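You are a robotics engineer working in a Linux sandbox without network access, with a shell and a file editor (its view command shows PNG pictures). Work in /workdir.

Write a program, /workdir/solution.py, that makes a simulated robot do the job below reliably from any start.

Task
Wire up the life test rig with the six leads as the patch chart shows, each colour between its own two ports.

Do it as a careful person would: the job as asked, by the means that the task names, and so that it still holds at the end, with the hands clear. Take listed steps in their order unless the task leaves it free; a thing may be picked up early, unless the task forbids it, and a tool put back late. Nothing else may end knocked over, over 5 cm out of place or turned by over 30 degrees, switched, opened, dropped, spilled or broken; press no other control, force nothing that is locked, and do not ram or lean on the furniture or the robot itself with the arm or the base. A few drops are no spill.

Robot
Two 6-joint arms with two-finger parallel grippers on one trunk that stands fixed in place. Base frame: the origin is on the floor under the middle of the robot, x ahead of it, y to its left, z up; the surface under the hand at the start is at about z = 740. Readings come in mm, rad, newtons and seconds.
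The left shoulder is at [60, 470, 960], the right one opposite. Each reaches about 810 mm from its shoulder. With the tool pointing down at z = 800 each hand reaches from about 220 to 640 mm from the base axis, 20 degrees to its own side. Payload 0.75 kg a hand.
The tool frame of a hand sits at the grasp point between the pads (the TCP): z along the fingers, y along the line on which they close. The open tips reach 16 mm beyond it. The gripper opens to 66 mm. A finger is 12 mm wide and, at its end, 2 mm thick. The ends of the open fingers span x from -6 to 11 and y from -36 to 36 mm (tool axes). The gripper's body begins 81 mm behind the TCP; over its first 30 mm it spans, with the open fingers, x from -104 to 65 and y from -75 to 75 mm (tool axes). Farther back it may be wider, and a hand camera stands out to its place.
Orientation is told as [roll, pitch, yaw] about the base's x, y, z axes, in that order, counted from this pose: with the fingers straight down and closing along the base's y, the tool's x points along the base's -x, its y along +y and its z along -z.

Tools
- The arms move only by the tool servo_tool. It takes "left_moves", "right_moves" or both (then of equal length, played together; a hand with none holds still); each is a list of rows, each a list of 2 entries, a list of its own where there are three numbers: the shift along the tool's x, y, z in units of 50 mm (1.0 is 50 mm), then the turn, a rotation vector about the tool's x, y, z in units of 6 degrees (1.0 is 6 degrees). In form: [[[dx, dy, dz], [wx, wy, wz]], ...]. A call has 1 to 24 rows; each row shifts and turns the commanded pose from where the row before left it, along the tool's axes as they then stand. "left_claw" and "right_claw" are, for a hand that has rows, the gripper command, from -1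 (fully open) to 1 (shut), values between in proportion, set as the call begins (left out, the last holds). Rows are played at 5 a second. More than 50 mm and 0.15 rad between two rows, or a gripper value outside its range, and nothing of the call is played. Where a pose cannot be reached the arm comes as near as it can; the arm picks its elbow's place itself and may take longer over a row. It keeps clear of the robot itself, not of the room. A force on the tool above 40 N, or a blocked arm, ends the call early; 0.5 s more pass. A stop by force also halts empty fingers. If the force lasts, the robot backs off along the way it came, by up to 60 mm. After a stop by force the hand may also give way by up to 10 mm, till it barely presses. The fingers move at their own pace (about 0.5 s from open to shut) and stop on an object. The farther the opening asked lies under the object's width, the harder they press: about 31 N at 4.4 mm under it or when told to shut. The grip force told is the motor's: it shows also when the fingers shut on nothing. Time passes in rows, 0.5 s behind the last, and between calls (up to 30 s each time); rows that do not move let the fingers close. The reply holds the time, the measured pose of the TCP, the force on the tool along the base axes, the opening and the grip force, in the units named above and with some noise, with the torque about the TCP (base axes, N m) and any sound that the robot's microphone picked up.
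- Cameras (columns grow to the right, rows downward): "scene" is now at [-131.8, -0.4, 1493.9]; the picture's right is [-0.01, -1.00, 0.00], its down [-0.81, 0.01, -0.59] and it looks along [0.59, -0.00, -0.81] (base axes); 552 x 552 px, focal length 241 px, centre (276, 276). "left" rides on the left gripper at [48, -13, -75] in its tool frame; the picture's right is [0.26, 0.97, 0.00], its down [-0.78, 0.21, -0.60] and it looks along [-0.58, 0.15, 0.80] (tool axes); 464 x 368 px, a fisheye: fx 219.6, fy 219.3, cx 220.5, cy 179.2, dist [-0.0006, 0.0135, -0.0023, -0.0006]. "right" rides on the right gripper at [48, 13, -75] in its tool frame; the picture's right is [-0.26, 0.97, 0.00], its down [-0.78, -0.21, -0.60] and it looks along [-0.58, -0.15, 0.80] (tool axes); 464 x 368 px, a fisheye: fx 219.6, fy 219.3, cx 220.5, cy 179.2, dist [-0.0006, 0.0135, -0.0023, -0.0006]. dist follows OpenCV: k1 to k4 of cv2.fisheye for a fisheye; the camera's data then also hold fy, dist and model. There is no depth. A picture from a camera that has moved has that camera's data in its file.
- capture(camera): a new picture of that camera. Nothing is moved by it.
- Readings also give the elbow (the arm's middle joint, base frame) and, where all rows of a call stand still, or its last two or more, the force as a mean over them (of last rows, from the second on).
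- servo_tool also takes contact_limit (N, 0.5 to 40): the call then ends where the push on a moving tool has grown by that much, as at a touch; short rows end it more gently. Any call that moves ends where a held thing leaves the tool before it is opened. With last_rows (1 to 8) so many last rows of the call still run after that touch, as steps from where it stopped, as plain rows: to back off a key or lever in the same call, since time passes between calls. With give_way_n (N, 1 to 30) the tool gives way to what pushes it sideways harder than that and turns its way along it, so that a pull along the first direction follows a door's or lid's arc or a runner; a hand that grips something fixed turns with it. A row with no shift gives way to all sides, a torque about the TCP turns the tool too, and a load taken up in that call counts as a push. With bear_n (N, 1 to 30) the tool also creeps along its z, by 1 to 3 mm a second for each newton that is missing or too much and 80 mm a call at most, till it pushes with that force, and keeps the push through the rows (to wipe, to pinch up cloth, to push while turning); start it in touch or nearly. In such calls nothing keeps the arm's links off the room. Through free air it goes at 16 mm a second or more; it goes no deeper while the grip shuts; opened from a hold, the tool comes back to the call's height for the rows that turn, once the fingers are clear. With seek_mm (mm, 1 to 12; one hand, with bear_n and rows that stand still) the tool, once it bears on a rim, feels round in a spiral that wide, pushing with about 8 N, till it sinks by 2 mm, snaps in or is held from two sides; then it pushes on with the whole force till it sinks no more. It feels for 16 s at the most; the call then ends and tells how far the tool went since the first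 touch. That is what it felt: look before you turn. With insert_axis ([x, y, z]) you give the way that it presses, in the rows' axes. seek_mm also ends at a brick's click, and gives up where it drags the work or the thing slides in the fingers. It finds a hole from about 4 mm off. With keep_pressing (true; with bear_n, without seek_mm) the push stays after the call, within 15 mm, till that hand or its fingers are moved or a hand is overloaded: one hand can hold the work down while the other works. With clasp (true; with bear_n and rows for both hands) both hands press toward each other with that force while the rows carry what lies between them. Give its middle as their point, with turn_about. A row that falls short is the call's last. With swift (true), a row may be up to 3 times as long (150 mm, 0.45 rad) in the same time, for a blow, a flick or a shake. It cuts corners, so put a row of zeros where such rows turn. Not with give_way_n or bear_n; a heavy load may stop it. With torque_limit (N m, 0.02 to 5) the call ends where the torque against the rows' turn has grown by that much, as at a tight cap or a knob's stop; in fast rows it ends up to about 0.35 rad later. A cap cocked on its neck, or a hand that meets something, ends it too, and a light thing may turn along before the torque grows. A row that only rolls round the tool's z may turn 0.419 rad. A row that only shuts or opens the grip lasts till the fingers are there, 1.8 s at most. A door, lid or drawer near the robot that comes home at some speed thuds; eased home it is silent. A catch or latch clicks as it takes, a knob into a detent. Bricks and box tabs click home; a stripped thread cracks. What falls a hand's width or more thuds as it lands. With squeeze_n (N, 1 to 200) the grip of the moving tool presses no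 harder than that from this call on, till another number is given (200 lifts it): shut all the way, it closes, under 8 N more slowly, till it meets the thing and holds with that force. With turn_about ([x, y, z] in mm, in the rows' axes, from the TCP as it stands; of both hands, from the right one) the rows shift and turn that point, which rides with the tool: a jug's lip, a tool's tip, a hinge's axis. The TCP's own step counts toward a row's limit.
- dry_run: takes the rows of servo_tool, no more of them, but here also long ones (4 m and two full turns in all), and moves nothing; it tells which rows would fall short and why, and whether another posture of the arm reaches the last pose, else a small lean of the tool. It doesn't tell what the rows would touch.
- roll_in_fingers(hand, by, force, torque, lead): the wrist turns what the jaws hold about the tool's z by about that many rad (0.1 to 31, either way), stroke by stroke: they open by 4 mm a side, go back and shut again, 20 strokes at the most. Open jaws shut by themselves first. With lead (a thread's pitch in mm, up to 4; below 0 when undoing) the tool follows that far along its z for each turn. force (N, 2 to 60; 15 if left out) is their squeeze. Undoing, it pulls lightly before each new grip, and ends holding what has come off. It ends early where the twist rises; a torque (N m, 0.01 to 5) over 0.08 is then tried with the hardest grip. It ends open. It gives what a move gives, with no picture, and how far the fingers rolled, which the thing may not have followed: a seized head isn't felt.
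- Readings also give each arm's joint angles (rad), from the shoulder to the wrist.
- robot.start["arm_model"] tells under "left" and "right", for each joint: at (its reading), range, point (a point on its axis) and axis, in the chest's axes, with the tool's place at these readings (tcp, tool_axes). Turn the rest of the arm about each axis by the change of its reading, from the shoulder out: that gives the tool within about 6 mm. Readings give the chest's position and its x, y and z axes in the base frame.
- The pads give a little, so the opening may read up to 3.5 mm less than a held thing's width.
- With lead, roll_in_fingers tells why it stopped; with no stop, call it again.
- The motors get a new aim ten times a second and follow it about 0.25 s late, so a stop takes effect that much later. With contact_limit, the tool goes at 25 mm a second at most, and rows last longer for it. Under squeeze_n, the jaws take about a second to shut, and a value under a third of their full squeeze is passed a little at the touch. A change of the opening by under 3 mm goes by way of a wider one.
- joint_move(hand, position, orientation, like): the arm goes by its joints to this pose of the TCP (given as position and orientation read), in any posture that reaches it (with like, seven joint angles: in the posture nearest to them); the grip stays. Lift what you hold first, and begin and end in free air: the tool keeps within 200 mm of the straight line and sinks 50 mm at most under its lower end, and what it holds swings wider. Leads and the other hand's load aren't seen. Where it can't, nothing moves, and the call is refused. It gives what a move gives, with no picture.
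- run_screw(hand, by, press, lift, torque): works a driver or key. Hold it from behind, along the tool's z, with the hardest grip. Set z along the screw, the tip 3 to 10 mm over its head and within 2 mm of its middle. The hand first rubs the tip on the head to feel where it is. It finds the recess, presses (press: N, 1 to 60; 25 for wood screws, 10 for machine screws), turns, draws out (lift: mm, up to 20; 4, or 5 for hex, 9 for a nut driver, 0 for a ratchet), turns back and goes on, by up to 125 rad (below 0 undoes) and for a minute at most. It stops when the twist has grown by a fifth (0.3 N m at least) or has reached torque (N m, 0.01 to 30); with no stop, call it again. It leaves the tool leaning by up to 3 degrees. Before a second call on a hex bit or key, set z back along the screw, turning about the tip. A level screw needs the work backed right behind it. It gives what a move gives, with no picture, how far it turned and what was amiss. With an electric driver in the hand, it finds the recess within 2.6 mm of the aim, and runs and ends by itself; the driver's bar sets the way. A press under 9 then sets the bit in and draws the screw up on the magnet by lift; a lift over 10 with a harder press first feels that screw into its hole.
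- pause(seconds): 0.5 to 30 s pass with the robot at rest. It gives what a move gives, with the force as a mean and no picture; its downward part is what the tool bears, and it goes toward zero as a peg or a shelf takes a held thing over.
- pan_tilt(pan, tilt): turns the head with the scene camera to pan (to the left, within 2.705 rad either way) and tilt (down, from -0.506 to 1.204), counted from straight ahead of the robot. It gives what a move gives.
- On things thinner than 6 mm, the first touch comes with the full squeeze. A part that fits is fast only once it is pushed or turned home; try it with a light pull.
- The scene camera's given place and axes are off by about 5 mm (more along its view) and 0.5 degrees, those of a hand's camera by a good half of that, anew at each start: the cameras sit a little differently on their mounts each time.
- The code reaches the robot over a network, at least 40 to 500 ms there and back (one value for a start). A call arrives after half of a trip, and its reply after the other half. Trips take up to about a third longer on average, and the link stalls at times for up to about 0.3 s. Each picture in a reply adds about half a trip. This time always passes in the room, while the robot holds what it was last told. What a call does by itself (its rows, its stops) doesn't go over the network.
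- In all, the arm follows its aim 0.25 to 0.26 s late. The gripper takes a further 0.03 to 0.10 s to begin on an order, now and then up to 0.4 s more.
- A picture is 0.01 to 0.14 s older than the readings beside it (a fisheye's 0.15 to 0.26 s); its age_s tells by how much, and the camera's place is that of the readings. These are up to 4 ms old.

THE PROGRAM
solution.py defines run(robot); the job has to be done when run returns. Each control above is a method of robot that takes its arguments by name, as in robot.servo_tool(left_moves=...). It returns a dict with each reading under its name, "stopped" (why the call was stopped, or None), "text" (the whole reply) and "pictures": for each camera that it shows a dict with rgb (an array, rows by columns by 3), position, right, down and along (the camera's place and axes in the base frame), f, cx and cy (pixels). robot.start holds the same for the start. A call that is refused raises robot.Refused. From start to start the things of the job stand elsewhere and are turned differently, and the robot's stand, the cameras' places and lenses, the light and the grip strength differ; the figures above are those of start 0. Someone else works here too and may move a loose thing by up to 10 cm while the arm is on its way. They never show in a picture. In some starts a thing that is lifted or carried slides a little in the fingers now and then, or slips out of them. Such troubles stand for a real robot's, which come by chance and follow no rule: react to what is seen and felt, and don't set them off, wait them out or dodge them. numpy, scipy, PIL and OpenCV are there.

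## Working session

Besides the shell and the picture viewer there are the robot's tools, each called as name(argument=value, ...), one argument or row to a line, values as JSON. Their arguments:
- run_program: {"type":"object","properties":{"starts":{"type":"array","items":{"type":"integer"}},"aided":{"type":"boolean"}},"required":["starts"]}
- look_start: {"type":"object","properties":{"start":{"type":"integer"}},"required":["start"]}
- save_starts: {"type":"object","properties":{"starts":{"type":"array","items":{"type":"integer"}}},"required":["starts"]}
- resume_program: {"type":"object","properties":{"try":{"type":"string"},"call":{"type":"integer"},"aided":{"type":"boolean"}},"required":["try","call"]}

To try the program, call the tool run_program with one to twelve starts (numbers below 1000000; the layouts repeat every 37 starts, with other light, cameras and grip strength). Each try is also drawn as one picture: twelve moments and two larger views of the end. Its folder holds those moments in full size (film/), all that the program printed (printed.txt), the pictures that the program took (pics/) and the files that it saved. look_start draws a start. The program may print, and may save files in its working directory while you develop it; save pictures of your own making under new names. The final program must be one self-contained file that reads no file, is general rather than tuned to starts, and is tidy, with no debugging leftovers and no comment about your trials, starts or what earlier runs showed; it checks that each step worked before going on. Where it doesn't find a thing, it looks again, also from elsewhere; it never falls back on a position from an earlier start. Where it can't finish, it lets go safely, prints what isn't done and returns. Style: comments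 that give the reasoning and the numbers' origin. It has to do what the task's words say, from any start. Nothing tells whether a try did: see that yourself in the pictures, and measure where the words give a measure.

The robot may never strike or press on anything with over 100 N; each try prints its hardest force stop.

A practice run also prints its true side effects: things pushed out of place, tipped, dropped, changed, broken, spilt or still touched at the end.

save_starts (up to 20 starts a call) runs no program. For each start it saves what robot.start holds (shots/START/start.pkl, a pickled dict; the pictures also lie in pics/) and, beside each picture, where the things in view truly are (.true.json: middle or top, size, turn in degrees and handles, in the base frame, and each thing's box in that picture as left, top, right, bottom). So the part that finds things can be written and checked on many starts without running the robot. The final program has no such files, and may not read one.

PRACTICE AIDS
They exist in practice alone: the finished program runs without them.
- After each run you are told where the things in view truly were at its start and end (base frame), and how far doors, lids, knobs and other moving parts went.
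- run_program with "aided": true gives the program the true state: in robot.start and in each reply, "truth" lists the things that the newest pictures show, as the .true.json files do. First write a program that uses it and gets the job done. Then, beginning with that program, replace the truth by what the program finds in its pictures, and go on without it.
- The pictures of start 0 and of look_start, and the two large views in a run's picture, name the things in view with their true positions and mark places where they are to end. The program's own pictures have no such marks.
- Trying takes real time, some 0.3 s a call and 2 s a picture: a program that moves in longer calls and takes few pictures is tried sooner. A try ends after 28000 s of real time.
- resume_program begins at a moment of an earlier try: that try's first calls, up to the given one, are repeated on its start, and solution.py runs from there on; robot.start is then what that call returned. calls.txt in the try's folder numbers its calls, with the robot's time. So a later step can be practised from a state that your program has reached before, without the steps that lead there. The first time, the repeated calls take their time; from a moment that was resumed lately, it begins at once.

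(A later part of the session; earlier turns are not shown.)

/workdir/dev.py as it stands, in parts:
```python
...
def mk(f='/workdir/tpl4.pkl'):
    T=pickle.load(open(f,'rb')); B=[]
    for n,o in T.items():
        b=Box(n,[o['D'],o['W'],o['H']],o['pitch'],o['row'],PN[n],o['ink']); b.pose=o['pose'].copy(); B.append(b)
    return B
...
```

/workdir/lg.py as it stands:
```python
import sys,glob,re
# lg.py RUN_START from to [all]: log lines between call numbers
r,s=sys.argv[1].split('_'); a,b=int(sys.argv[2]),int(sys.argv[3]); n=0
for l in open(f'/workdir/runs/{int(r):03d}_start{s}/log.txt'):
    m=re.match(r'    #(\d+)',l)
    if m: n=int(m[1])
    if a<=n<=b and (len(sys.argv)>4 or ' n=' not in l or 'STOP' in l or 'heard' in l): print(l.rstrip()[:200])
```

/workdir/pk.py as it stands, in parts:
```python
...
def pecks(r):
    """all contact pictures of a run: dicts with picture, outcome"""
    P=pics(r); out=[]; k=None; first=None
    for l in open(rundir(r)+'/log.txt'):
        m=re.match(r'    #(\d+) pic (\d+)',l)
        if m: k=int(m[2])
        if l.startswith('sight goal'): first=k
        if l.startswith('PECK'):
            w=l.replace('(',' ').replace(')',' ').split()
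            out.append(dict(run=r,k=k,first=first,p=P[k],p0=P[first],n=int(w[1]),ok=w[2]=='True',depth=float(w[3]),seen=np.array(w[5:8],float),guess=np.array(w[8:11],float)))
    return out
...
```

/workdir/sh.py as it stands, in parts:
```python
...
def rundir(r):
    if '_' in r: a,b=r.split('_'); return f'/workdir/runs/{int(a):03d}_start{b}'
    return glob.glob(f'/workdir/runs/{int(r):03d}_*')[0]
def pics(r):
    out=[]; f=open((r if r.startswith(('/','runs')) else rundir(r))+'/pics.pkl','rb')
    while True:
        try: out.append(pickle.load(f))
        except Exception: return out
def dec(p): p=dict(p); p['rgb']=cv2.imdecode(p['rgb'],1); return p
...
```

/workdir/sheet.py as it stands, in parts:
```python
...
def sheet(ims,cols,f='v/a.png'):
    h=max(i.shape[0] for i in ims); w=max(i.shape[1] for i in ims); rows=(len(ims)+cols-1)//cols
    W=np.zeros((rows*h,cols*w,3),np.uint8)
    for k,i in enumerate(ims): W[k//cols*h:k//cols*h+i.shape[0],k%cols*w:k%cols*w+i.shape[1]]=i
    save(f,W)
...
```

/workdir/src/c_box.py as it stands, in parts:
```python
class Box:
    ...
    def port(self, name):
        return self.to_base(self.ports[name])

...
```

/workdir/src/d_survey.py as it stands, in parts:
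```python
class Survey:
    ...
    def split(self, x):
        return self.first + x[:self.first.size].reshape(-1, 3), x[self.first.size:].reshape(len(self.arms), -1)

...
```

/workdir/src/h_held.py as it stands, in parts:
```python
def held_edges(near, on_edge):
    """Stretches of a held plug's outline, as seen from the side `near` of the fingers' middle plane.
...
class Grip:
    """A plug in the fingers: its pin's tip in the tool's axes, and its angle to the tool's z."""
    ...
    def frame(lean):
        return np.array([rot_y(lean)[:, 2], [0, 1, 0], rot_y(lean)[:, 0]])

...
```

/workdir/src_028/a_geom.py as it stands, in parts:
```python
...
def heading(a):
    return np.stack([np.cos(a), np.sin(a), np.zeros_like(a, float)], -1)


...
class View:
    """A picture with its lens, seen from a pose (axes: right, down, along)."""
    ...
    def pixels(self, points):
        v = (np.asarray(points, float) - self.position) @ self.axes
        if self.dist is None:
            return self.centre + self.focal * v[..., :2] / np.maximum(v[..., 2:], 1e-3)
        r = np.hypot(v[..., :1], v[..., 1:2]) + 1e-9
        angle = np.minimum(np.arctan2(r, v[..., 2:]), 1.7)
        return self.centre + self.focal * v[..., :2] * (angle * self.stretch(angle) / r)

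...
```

View /workdir/v/a.png

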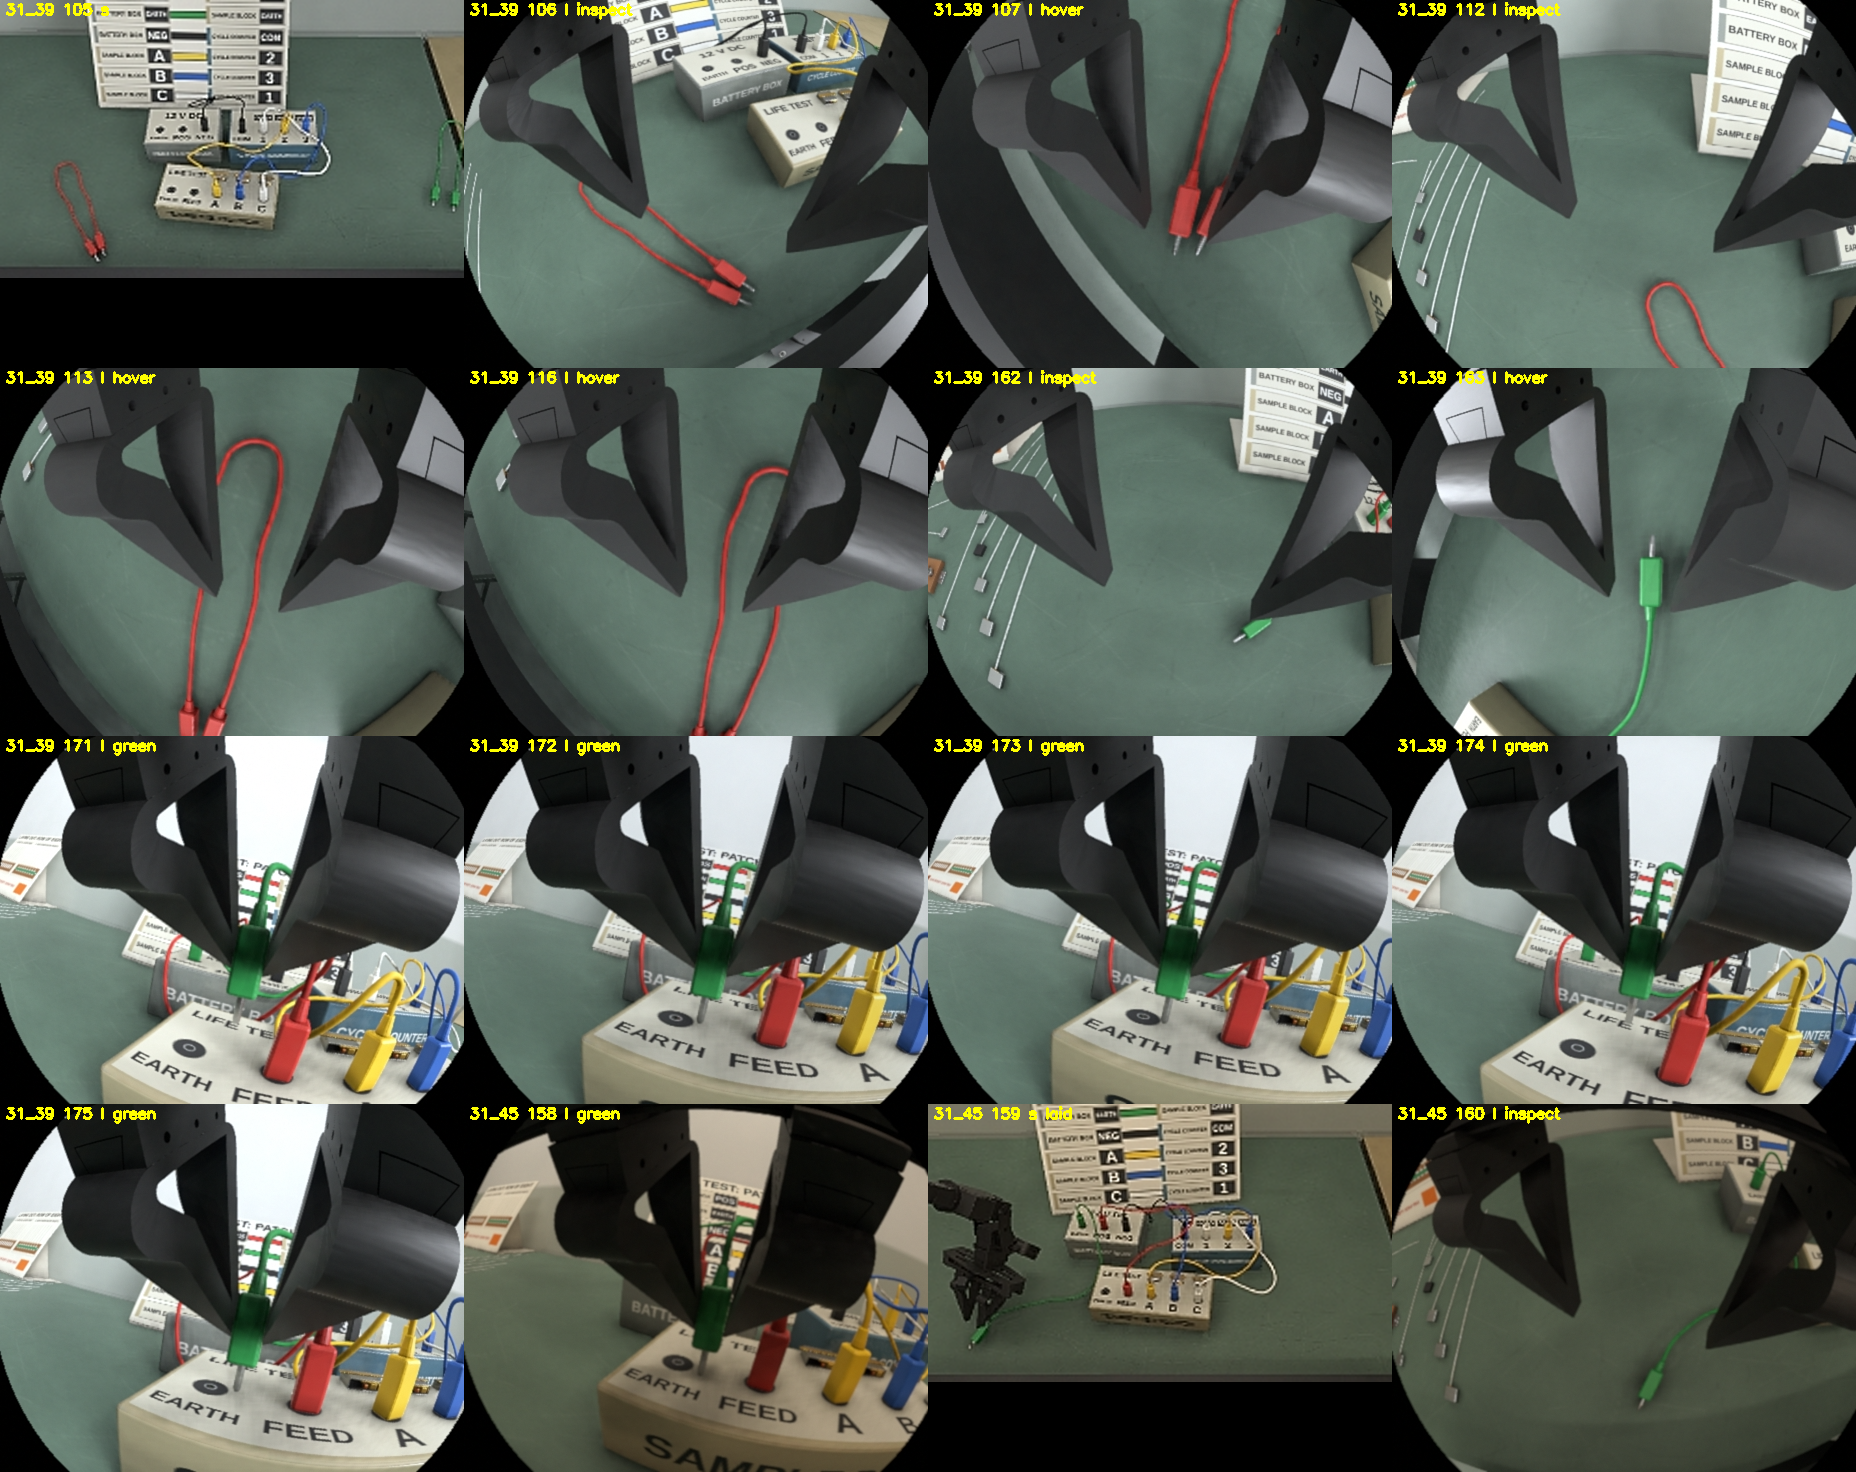

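```bash
cd /workdir && cat > st_pk.py <<'EOF'
import sys,glob,re,numpy as np
num=lambda l:[float(x) for x in re.findall(r'-?\d+\.?\d*',l)]
for d in sorted(glob.glob(f'runs/{int(sys.argv[1]):03d}_*')):
    cur=''
    for l in open(d+'/log.txt'):
        if l.startswith('plan'): w=l.split(); job=f'{w[1][:3]} {w[4][0]}{w[5][:3]}'
        if l.startswith('insert'): q=l[7:].strip()
        if l.startswith('  miss'): miss=num(l)
        if l.startswith('  entry'): e=num(l); cur=f'miss({miss[0]:.1f} {miss[1]:.1f}) entry({e[0]:.1f} {e[1]:.1f} {e[2]:.1f})'
        if l.startswith('FEEL'): fe=e[2]
        if l.startswith('  push'): v=num(l); cur+=f' {v[0]:.0f}({v[1]:.1f} {v[2]:.1f} {v[3]:.1f})'
        if l.startswith('  eased'): cur+=' E'
        if l.startswith('PECK'):
            if len(sys.argv)<3 or 'False' in l: print(d[-2:],job,'q3 %s'%q.split()[3],'fe %.1f'%fe,cur[:190],l.split()[2][0])
EOF
python st_pk.py 31; python lg.py 31_45 755 806 | cut -c1-130 | grep -v "miss"
```

```text
39 bla bNEG q3 0.88 fe -0.4 miss(0.7 0.4) entry(0.6 0.2 -1.1) 6(0.8 0.2 -1.4) 9(0.1 0.3 -8.1) 12(0.4 0.3 -13.6) 14(0.8 0.3 -13.9) T
39 bla cCOM q3 1.07 fe -0.2 miss(0.3 -0.6) entry(0.1 -0.9 -1.1) 6(0.8 -1.0 -1.9) 9(0.5 -0.1 -9.4) 12(0.4 -0.0 -13.7) 14(0.6 -0.1 -13.8) T
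39 whi c1 q3 -1.02 fe 0.3 miss(0.0 -0.9) entry(-0.4 -0.1 -1.6) 6(0.1 -0.1 -7.9) 9(-0.0 -0.5 -13.5) 11(0.3 -0.4 -13.6) T
39 whi sC q3 -1.00 fe 0.1 miss(0.8 0.1) entry(-0.4 -0.0 -1.7) 6(-0.5 0.2 -7.1) 9(-0.4 0.3 -8.9) 12(-0.4 0.0 -12.6) 14(-0.3 0.2 -12.8) T
39 yel c2 q3 -1.19 fe 2.2 miss(0.0 -0.8) entry(0.3 -0.9 -0.3) 6(0.7 -1.0 -0.4) F
39 yel c2 q3 -1.19 fe 2.2 miss(-0.2 -0.1) entry(-1.3 0.5 -3.5) 6(-1.3 0.4 -7.3) 9(-1.3 0.1 -13.5) 11(-0.9 0.3 -13.6) T
39 yel sA q3 -1.03 fe 0.7 miss(0.9 0.2) entry(-0.6 0.1 -3.4) 6(-0.3 0.2 -8.5) 9(-0.2 -0.1 -13.7) 11(-0.0 -0.1 -13.7) T
39 blu c3 q3 -1.27 fe 0.1 miss(0.1 0.3) entry(0.7 0.8 0.1) 6(-0.1 0.5 -1.0) 9(-1.2 0.1 -7.7) 12(-0.9 0.2 -13.4) 14(-0.6 0.2 -13.4) T
39 blu sB q3 -1.02 fe 0.9 miss(0.4 0.9) entry(-1.1 0.3 -3.2) 6(-0.7 0.1 -8.2) 9(-0.7 -0.4 -13.5) 11(-0.4 -0.2 -13.6) T
39 red bPOS q3 1.58 fe -1.6 miss(-0.3 -0.5) entry(-1.3 -0.4 -0.8) 6(-1.0 0.2 -2.6) 9(-1.1 -0.0 -7.8) 12(-0.9 0.1 -13.0) 14(-0.1 -0.1 -13.7) T
39 red sFEE q3 1.64 fe -0.3 miss(-0.0 -0.8) entry(0.4 -0.1 1.2) 6(0.8 0.5 -3.7) 9(0.5 0.5 -6.0) 12(0.7 0.4 -7.5) 15(0.6 0.2 -11.5) 17(0.9 0.3 -11.9) T
39 gre bEAR q3 1.52 fe 1.1 miss(-0.6 0.2) entry(0.1 -1.8 3.1) 6(-1.1 1.0 -0.4) 9(-0.4 0.7 -1.8) 12(-0.9 0.7 -7.9) 15(-0.5 0.7 -13.8) 17(0.0 0.4 -14.2) T
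39 gre sEAR q3 1.67 fe 1.3 miss(-0.1 -0.0) entry(0.3 0.3 2.6) 6(0.9 3.2 -0.0) 9(0.8 3.5 -0.7) 12(0.8 3.7 -0.9) F
39 gre sEAR q3 1.67 fe 1.3 miss(0.3 -0.1) entry(0.5 -0.9 2.8) 6(0.3 0.6 1.7) 9(-0.2 1.5 -0.6) 12(0.2 2.1 -1.2) F
39 gre sEAR q3 1.67 fe 1.3 miss(-0.3 -0.2) entry(-0.8 -1.1 3.5) 6(-1.5 1.5 1.6) 9(-2.5 3.2 -0.7) 12(-2.4 3.4 -0.9) F
39 gre sEAR q3 1.67 fe 0.7 miss(1.1 0.1) entry(-0.1 -1.8 3.5) 6(-0.7 -0.3 2.7) F
39 gre sEAR q3 1.67 fe 1.4 miss(-0.1 -0.1) entry(-0.7 -0.4 3.8) 6(-1.9 2.2 1.6) 9(-2.3 3.3 -1.6) 12(-1.5 3.4 -1.9) F
39 gre sEAR q3 1.67 fe 1.4 miss(0.3 0.1) entry(3.3 -1.1 4.1) 6(3.0 0.4 2.7) F
39 gre sEAR q3 1.67 fe 1.3 miss(0.4 -0.4) entry(3.1 -2.9 5.0) 6(2.3 -1.8 3.2) F
39 gre sEAR q3 1.75 fe 1.1 miss(-0.5 -0.1) entry(0.0 0.3 2.7) 6(0.3 2.8 1.4) 9(-0.5 4.1 -0.2) 12(-0.5 4.3 -0.2) F
39 gre sEAR q3 1.75 fe 1.1 miss(0.3 -1.1) entry(-0.7 -1.3 3.2) 6(-1.1 0.1 2.0) F
39 gre sEAR q3 1.75 fe 2.0 miss(-0.0 0.3) entry(-0.7 -1.0 4.7) 6(-2.1 1.1 -0.8) 9(-2.0 1.2 -0.8) 12(-2.0 1.4 -1.2) F
39 gre sEAR q3 1.75 fe 2.0 miss(0.1 -0.7) entry(2.3 -2.2 4.7) 6(1.0 -1.2 3.0) F
41 bla bNEG q3 1.17 fe 0.0 miss(-0.2 -0.1) entry(-0.1 0.2 -3.2) 6(-0.2 0.1 -7.8) 9(-0.1 0.2 -13.7) 11(0.2 -0.1 -13.8) T
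41 bla cCOM q3 0.99 fe -0.7 miss(-1.1 0.4) entry(-0.7 -0.1 -4.0) 6(-0.9 -0.0 -9.3) 9(-0.6 0.2 -13.4) 11(-0.1 -0.1 -13.5) T
41 whi c1 q3 -1.14 fe 1.9 miss(0.4 0.3) entry(-0.2 0.3 -1.5) 6(-0.1 0.9 -4.3) 9(-0.4 0.6 -7.7) 12(-0.2 0.7 -9.1) 15(-1.3 0.6 -13.6) 17(-1.1 0.8 -13.8) T
41 whi sC q3 -1.09 fe 0.0 miss(-0.1 -0.5) entry(-0.3 -0.5 -0.9) 6(0.8 0.3 -2.1) 9(0.4 0.4 -7.1) 12(0.7 0.4 -10.1) 15(0.4 0.7 -13.9) 17(0.5 0.8 -14.1) T
41 yel c2 q3 -1.12 fe -0.9 miss(0.5 -0.0) entry(0.2 0.9 1.3) 6(-0.3 0.2 -1.8) 9(-0.4 0.3 -7.5) 12(-0.3 0.3 -13.9) 14(0.1 0.8 -14.1) T
41 yel sA q3 -1.03 fe -0.4 miss(-0.4 0.6) entry(-1.3 0.3 -3.4) 6(-1.4 0.4 -8.1) 9(-1.7 0.2 -13.4) 11(-1.5 0.5 -13.8) T
41 blu c3 q3 -1.37 fe 1.4 miss(0.0 -0.1) entry(-1.6 -1.2 0.7) 6(-2.8 -1.8 -0.3) 9(-2.8 -1.9 -0.6) 12(-2.8 -1.9 -0.7) F
41 blu c3 q3 -1.37 fe 1.4 miss(1.0 0.2) entry(1.3 1.9 2.7) 6(-0.2 0.2 0.1) 9(-0.2 0.4 -2.5) 12(-0.5 0.7 -8.7) 15(-0.4 0.7 -12.0) 15(-0.5 1.3 -13.5) 17(-0.4 1.4 -13.6) T
41 blu sB q3 -1.10 fe 0.6 miss(-0.2 0.5) entry(0.4 1.4 -0.6) 6(0.3 1.2 -1.3) 9(-0.9 0.5 -8.0) 12(-0.6 0.4 -13.7) 14(-0.4 0.9 -13.9) T
41 red bPOS q3 1.24 fe -0.1 miss(-0.8 -0.8) entry(-0.6 0.1 -4.2) 6(-0.5 -0.2 -9.4) 9(-0.7 -0.1 -13.4) 11(-0.4 -0.4 -13.4) T
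41 red sFEE q3 1.47 fe -0.1 miss(0.6 0.1) entry(0.1 0.3 -3.3) 6(-0.3 0.2 -8.2) 9(-0.2 0.2 -12.7) 11(-0.3 0.1 -13.4) T
41 gre bEAR q3 1.47 fe 0.5 miss(0.5 0.3) entry(-0.2 0.1 -1.7) 6(-0.3 0.0 -7.1) 9(-0.3 0.0 -11.6) 12(0.1 -0.1 -14.1) 14(0.3 -0.5 -14.3) T
41 gre sEAR q3 1.62 fe 0.8 miss(-1.3 -0.0) entry(-0.8 0.0 -2.4) 6(-0.9 0.6 -8.4) 9(-0.8 0.2 -13.9) 11(-0.1 -0.1 -14.1) T
44 bla bNEG q3 1.18 fe -1.1 miss(0.9 0.9) entry(1.2 1.2 -0.3) 6(0.7 0.3 -1.0) 9(-0.7 0.3 -8.3) 12(-0.3 -0.2 -13.6) 14(-0.2 -0.2 -13.7) T
44 bla cCOM q3 1.08 fe 0.8 miss(-0.9 0.2) entry(-0.8 0.2 -1.5) 6(-0.8 0.2 -6.7) 9(-0.8 0.4 -12.5) 11(-0.7 0.3 -13.7) T
44 whi c1 q3 -1.31 fe -0.8 miss(0.5 0.1) entry(-0.6 0.2 -3.1) 6(-0.5 0.2 -7.9) 9(-0.6 0.4 -13.9) 11(-0.3 0.6 -14.2) T
44 whi sC q3 -1.25 fe -1.1 miss(-0.3 0.8) entry(-0.3 -1.1 -0.0) 6(-0.2 -0.9 -0.4) 9(-1.9 0.1 -4.0) 12(-1.9 0.3 -9.6) 15(-1.9 0.4 -13.9) 17(-1.6 0.5 -14.0) T
44 blu c3 q3 -1.22 fe -0.4 miss(-0.2 -0.1) entry(-1.1 0.5 -4.0) 6(-1.0 0.4 -9.3) 9(-0.8 0.6 -14.0) 11(-0.6 0.7 -14.1) T
44 blu sB q3 -0.82 fe -1.0 miss(-0.8 -0.3) entry(-1.0 -0.0 -2.8) 6(-1.1 0.1 -9.3) 9(-0.8 0.1 -13.7) 11(-0.7 0.5 -13.8) T
44 red bPOS q3 1.32 fe 0.5 miss(-1.3 -0.1) entry(-0.2 0.1 -2.9) 6(-0.4 0.1 -8.3) 9(-0.3 0.1 -13.5) 11(-0.1 0.0 -13.6) T
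44 red sFEE q3 1.09 fe 0.9 miss(0.0 0.0) entry(-0.1 0.0 -2.1) 6(0.0 0.1 -7.9) 9(-0.2 -0.0 -13.5) 11(-0.0 -0.2 -13.6) T
45 bla bNEG q3 1.28 fe -0.0 miss(-0.3 -0.8) entry(-0.1 0.0 -2.4) 6(-0.2 0.8 -7.5) 9(-0.3 0.8 -13.3) 11(0.1 0.5 -13.6) T
45 bla cCOM q3 0.92 fe 1.0 miss(0.1 0.8) entry(0.6 0.1 -2.2) 6(0.6 0.3 -7.8) 9(0.5 0.3 -13.4) 11(0.9 0.1 -13.5) T
45 whi c1 q3 -0.94 fe 0.3 miss(0.5 -0.4) entry(-0.9 0.3 -2.4) 6(-0.6 0.1 -7.9) 9(-0.6 -0.1 -13.0) 11(-0.2 -0.1 -13.9) T
45 whi sC q3 -0.99 fe -0.3 miss(-0.6 -0.7) entry(-0.6 0.3 -1.2) 6(-0.8 0.3 -6.9) 9(-0.6 0.4 -12.0) 11(-0.1 0.2 -13.7) T
45 yel c2 q3 -1.21 fe -0.3 miss(-0.5 -0.6) entry(-1.3 0.3 -2.3) 6(-1.5 0.4 -6.7) 9(-1.3 0.3 -9.1) 12(-1.5 0.1 -13.5) 14(-1.2 0.3 -13.7) T
45 yel sA q3 -1.12 fe -0.0 miss(-0.5 0.8) entry(-0.5 0.0 -2.4) 6(-0.2 -0.5 -8.0) 9(-0.3 -0.5 -13.5) 11(0.1 -0.3 -13.7) T
45 blu c3 q3 -1.32 fe -0.2 miss(0.7 0.3) entry(0.9 0.3 -2.7) 6(1.0 0.4 -7.2) 9(1.3 0.4 -9.2) 12(1.1 0.3 -9.7) 15(0.6 -0.0 -13.3) 17(0.8 -0.1 -13.4) T
45 blu sB q3 -1.08 fe 0.4 miss(-0.1 0.6) entry(-0.7 0.3 -4.3) 6(-0.4 0.1 -9.3) 9(-0.3 0.2 -13.6) 11(-0.0 0.3 -13.7) T
45 red bPOS q3 -1.43 fe 0.0 miss(-0.1 0.2) entry(0.1 0.2 -2.5) 6(-0.5 -0.2 -7.4) 9(-0.6 -0.3 -13.4) 11(-0.4 0.1 -13.5) T
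45 red sFEE q3 1.64 fe 0.4 miss(0.6 0.2) entry(0.8 0.4 -1.8) 6(0.3 0.9 -7.1) 9(0.1 0.8 -11.8) 11(0.4 0.5 -13.1) T
45 gre bEAR q3 -1.16 fe 0.2 miss(-0.6 -0.2) entry(-0.6 0.3 -0.7) 6(-0.5 0.6 -1.2) 9(-0.4 0.4 -3.7) 12(-0.7 0.3 -9.5) 15(-0.8 0.4 -13.4) 17(-0.6 0.7 -13.6) T
45 gre sEAR q3 1.29 fe 1.6 miss(-0.1 -0.4) entry(-0.1 0.4 -0.2) 6(0.1 0.4 -0.2) F
45 gre sEAR q3 1.29 fe 1.6 miss(-0.3 -0.7) entry(0.9 -1.6 0.2) 6(0.9 -1.5 0.3) F
45 gre sEAR q3 1.29 fe 1.6 miss(0.2 -0.6) entry(-1.0 -1.0 -0.1) 6(0.2 -0.9 -0.1) F
45 gre sEAR q3 1.29 fe -0.5 miss(-0.3 0.2) entry(1.9 0.6 0.2) 6(1.8 0.7 0.0) F
45 gre sEAR q3 1.29 fe -0.5 miss(-0.1 0.1) entry(-0.7 0.5 0.3) 6(-0.5 0.5 0.2) F
45 gre sEAR q3 1.29 fe -0.5 miss(0.7 0.5) entry(-1.9 0.4 0.5) 6(-1.6 0.5 0.4) F
45 gre sEAR q3 1.29 fe 0.2 miss(0.4 0.3) entry(1.9 0.2 -0.2) 6(2.5 0.3 -0.3) F
45 gre sEAR q3 1.29 fe 0.2 miss(1.2 -0.3) entry(-1.1 -1.0 0.1) 6(-1.1 -0.9 -0.2) F
45 gre sEAR q3 1.49 fe 0.6 miss(0.3 0.9) entry(0.2 1.4 -1.1) 6(0.4 1.6 -1.3) 9(-0.2 1.0 -3.9) 12(-0.7 1.1 -10.4) 15(-0.3 0.9 -13.3) 17(0.2 0.6 -13.6) T
    #756 pic 154 left grip
grip (27.3 -0.00 29.2) (24.3 -0.91 30.6) -0.21 3.95 12.00
insert (-1.01 0.38 2.13 1.29 0.61 -2.10)
    #760 pic 155 left green
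sight goal (1.54 0.31 0.08) tip (22.8 0.02 29.9) -0.24 4.83 off (-2.70 -13.4 13.1)
  entry (1.86 -14.2 1.57)
    #764 pic 156 left green
sight goal (1.58 0.41 0.20) tip (22.7 -0.02 29.7) -0.24 4.93 off (1.95 -14.4 1.64)
FEEL 3.01
sight goal (1.58 0.41 0.20) tip (21.9 0.31 32.6) -0.21 5.02 off (4.5 -14.1 0.01)
  entry (-0.07 0.36 -0.16)
  push 6.00 (0.09 0.44 -0.17)
PECK 0 False 0.17 seen (-0.04 0.37 -0.16) (0.00 0.00 0.00) 0
  entry (0.91 -1.62 0.24)
  push 6.00 (0.93 -1.54 0.26)
PECK 0 False -0.26 seen (0.78 -1.69 0.24) (-1.00 0.25 0.00) 0
  entry (-0.98 -0.99 -0.06)
  push 6.00 (0.23 -0.91 -0.10)
PECK 0 False 0.10 seen (-1.05 -0.91 -0.06) (1.25 -0.00 0.00) 0
  entry (0.90 -10.8 -0.52)
    #780 pic 157 left green
sight goal (1.29 0.50 0.20) tip (22.3 0.30 32.2) -0.18 5.15 off (0.70 -10.9 -0.52)
FEEL -0.95
sight goal (1.29 0.50 0.20) tip (22.6 0.20 31.4) -0.18 5.14 off (-0.10 -11.0 -0.10)
  entry (1.93 0.59 0.17)
  push 6.00 (1.80 0.71 0.03)
PECK 0 False -0.03 seen (1.97 0.45 0.17) (-1.50 -0.00 0.00) 0
  entry (-0.68 0.47 0.35)
  push 6.00 (-0.54 0.54 0.22)
PECK 0 False -0.22 seen (-0.65 0.51 0.35) (1.75 -0.25 0.00) 0
  entry (-1.95 0.43 0.50)
  push 6.00 (-1.62 0.49 0.36)
PECK 0 False -0.36 seen (-1.93 0.52 0.50) (2.50 -0.00 0.00) 0
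  entry (0.27 -13.1 0.20)
    #795 pic 158 left green
sight goal (1.57 0.63 0.53) tip (22.6 0.56 31.1) -0.18 5.12 off (0.16 -12.9 -0.01)
FEEL -0.01
sight goal (1.57 0.63 0.53) tip (22.6 0.56 31.1) -0.18 5.12 off (0.15 -12.9 -0.00)
  entry (1.88 0.25 -0.17)
  push 6.00 (2.46 0.26 -0.31)
PECK 0 False 0.31 seen (1.89 0.16 -0.17) (-1.50 0.25 0.00) 0
  entry (-1.14 -1.01 0.05)
  push 6.00 (-1.14 -0.94 -0.16)
PECK 0 False 0.16 seen (-1.20 -0.94 0.05) (3.0 0.25 0.00) 0
TROUBLE the plug does not go in
staging 57.89
lay (300 388) 2.62
```

```bash
cd /workdir && cat pk.py | head -30; cat > zg.py <<'EOF'
# zoom on the held plug with the fitted outline and the port as located: zg.py 31_45 155 156 ...
from pk import *
num=lambda l:[float(x) for x in re.findall(r'-?\d+\.?\d*',l)]
ims=[]
for a in sys.argv[1:]:
    if '_' in a:
        r=a; P=pics(a); fit={}
        for l in open(rundir(a)+'/log.txt'):
            m=re.match(r'    #(\d+) pic (\d+)',l)
            if m: k=int(m[2])
            if l.startswith('sight goal'): fit[k]=num(l)
            if l.startswith('plan'): w=l.split(); port=(w[4],w[5])
            if m: fit['p',k]=port if 'port' in dir() else None
        continue
    k=int(a); p=dec(P[k]); v=View(p,*p['view']); tcp,axes=p['pose']; f=fit[k]; B=mk()
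    for b,x in zip(B,p['boxes']): b.pose=x
    box=[b for b in B if b.name==fit['p',k][0]][0]; goal=box.port(fit['p',k][1])+f[:3]
    tip,lean=np.array(f[3:6]),f[6]+LEAN
    pts,_=held_edges(np.sign(((v.position-tcp)@axes-tip)[1]),False); o=v.pixels(tcp+(tip+pts@Grip.frame(lean))@axes.T)
    c=v.pixels(tcp+axes@tip).astype(int); Z=6; x0,y0=c[0]-55,c[1]-20
    im=cv2.resize(p['rgb'][y0:y0+105,x0:x0+110],None,fx=Z,fy=Z,interpolation=cv2.INTER_CUBIC); im=(255*(im/im.max())**0.7).astype(np.uint8)
    for u in o.reshape(-1,2): cv2.circle(im,tuple(((u-[x0,y0]+0.5)*Z).astype(int)),1,(255,0,255),-1)
    for rr in(2,7):
        for u in v.pixels(goal+rr*heading(np.arange(0,6.28,0.4))): cv2.circle(im,tuple(((u-[x0,y0]+0.5)*Z).astype(int)),1,(0,255,255),-1)
    im=im[::-1,::-1].copy(); cv2.putText(im,f'{r} {k}',(5,18),0,0.6,(255,255,0),2); ims.append(im)
sheet(ims,3)
EOF
python zg.py 31_45 156 157 158 163 164 165
```

```text
import sys,re
from sh import *
from dev import *
def pecks(r):
    """all contact pictures of a run: dicts with picture, outcome"""
    P=pics(r); out=[]; k=None; first=None
    for l in open(rundir(r)+'/log.txt'):
        m=re.match(r'    #(\d+) pic (\d+)',l)
        if m: k=int(m[2])
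        if l.startswith('sight goal'): first=k
        if l.startswith('PECK'):
            w=l.replace('(',' ').replace(')',' ').split()
            out.append(dict(run=r,k=k,first=first,p=P[k],p0=P[first],n=int(w[1]),ok=w[2]=='True',depth=float(w[3]),seen=np.array(w[5:8],float),guess=np.array(w[8:11],float)))
    return out
B=mk()
def setup(p):
    p=dec(p); v=View(p,*p['view'])
    for b,x in zip(B,p['boxes']): b.pose=x
    w=p['job'].split(); box=[b for b in B if b.name==w[3]][0]
    loc=None
    for boxes,shift,turn in((B,2,.015),([box],3,.03),(B,4,.04)):
        loc=locate(v,boxes,shift,turn,box)
        if loc and sum(m[0] is box for m in loc[1])>=2: break
    return p,v,box,w[4],loc
def zoom(p,c,S=6,h=34,w=24):
    x0,y0=int(c[0])-w,int(c[1])-h//2
    im=cv2.resize(p['rgb'][y0:y0+2*h-14,x0:x0+2*w],None,fx=S,fy=S,interpolation=cv2.INTER_CUBIC)
    return im,lambda q:tuple((((np.asarray(q)-[x0,y0]+.5)*S-.5)*16).round().astype(int))
if __name__=='__main__':
    ims=[]
```

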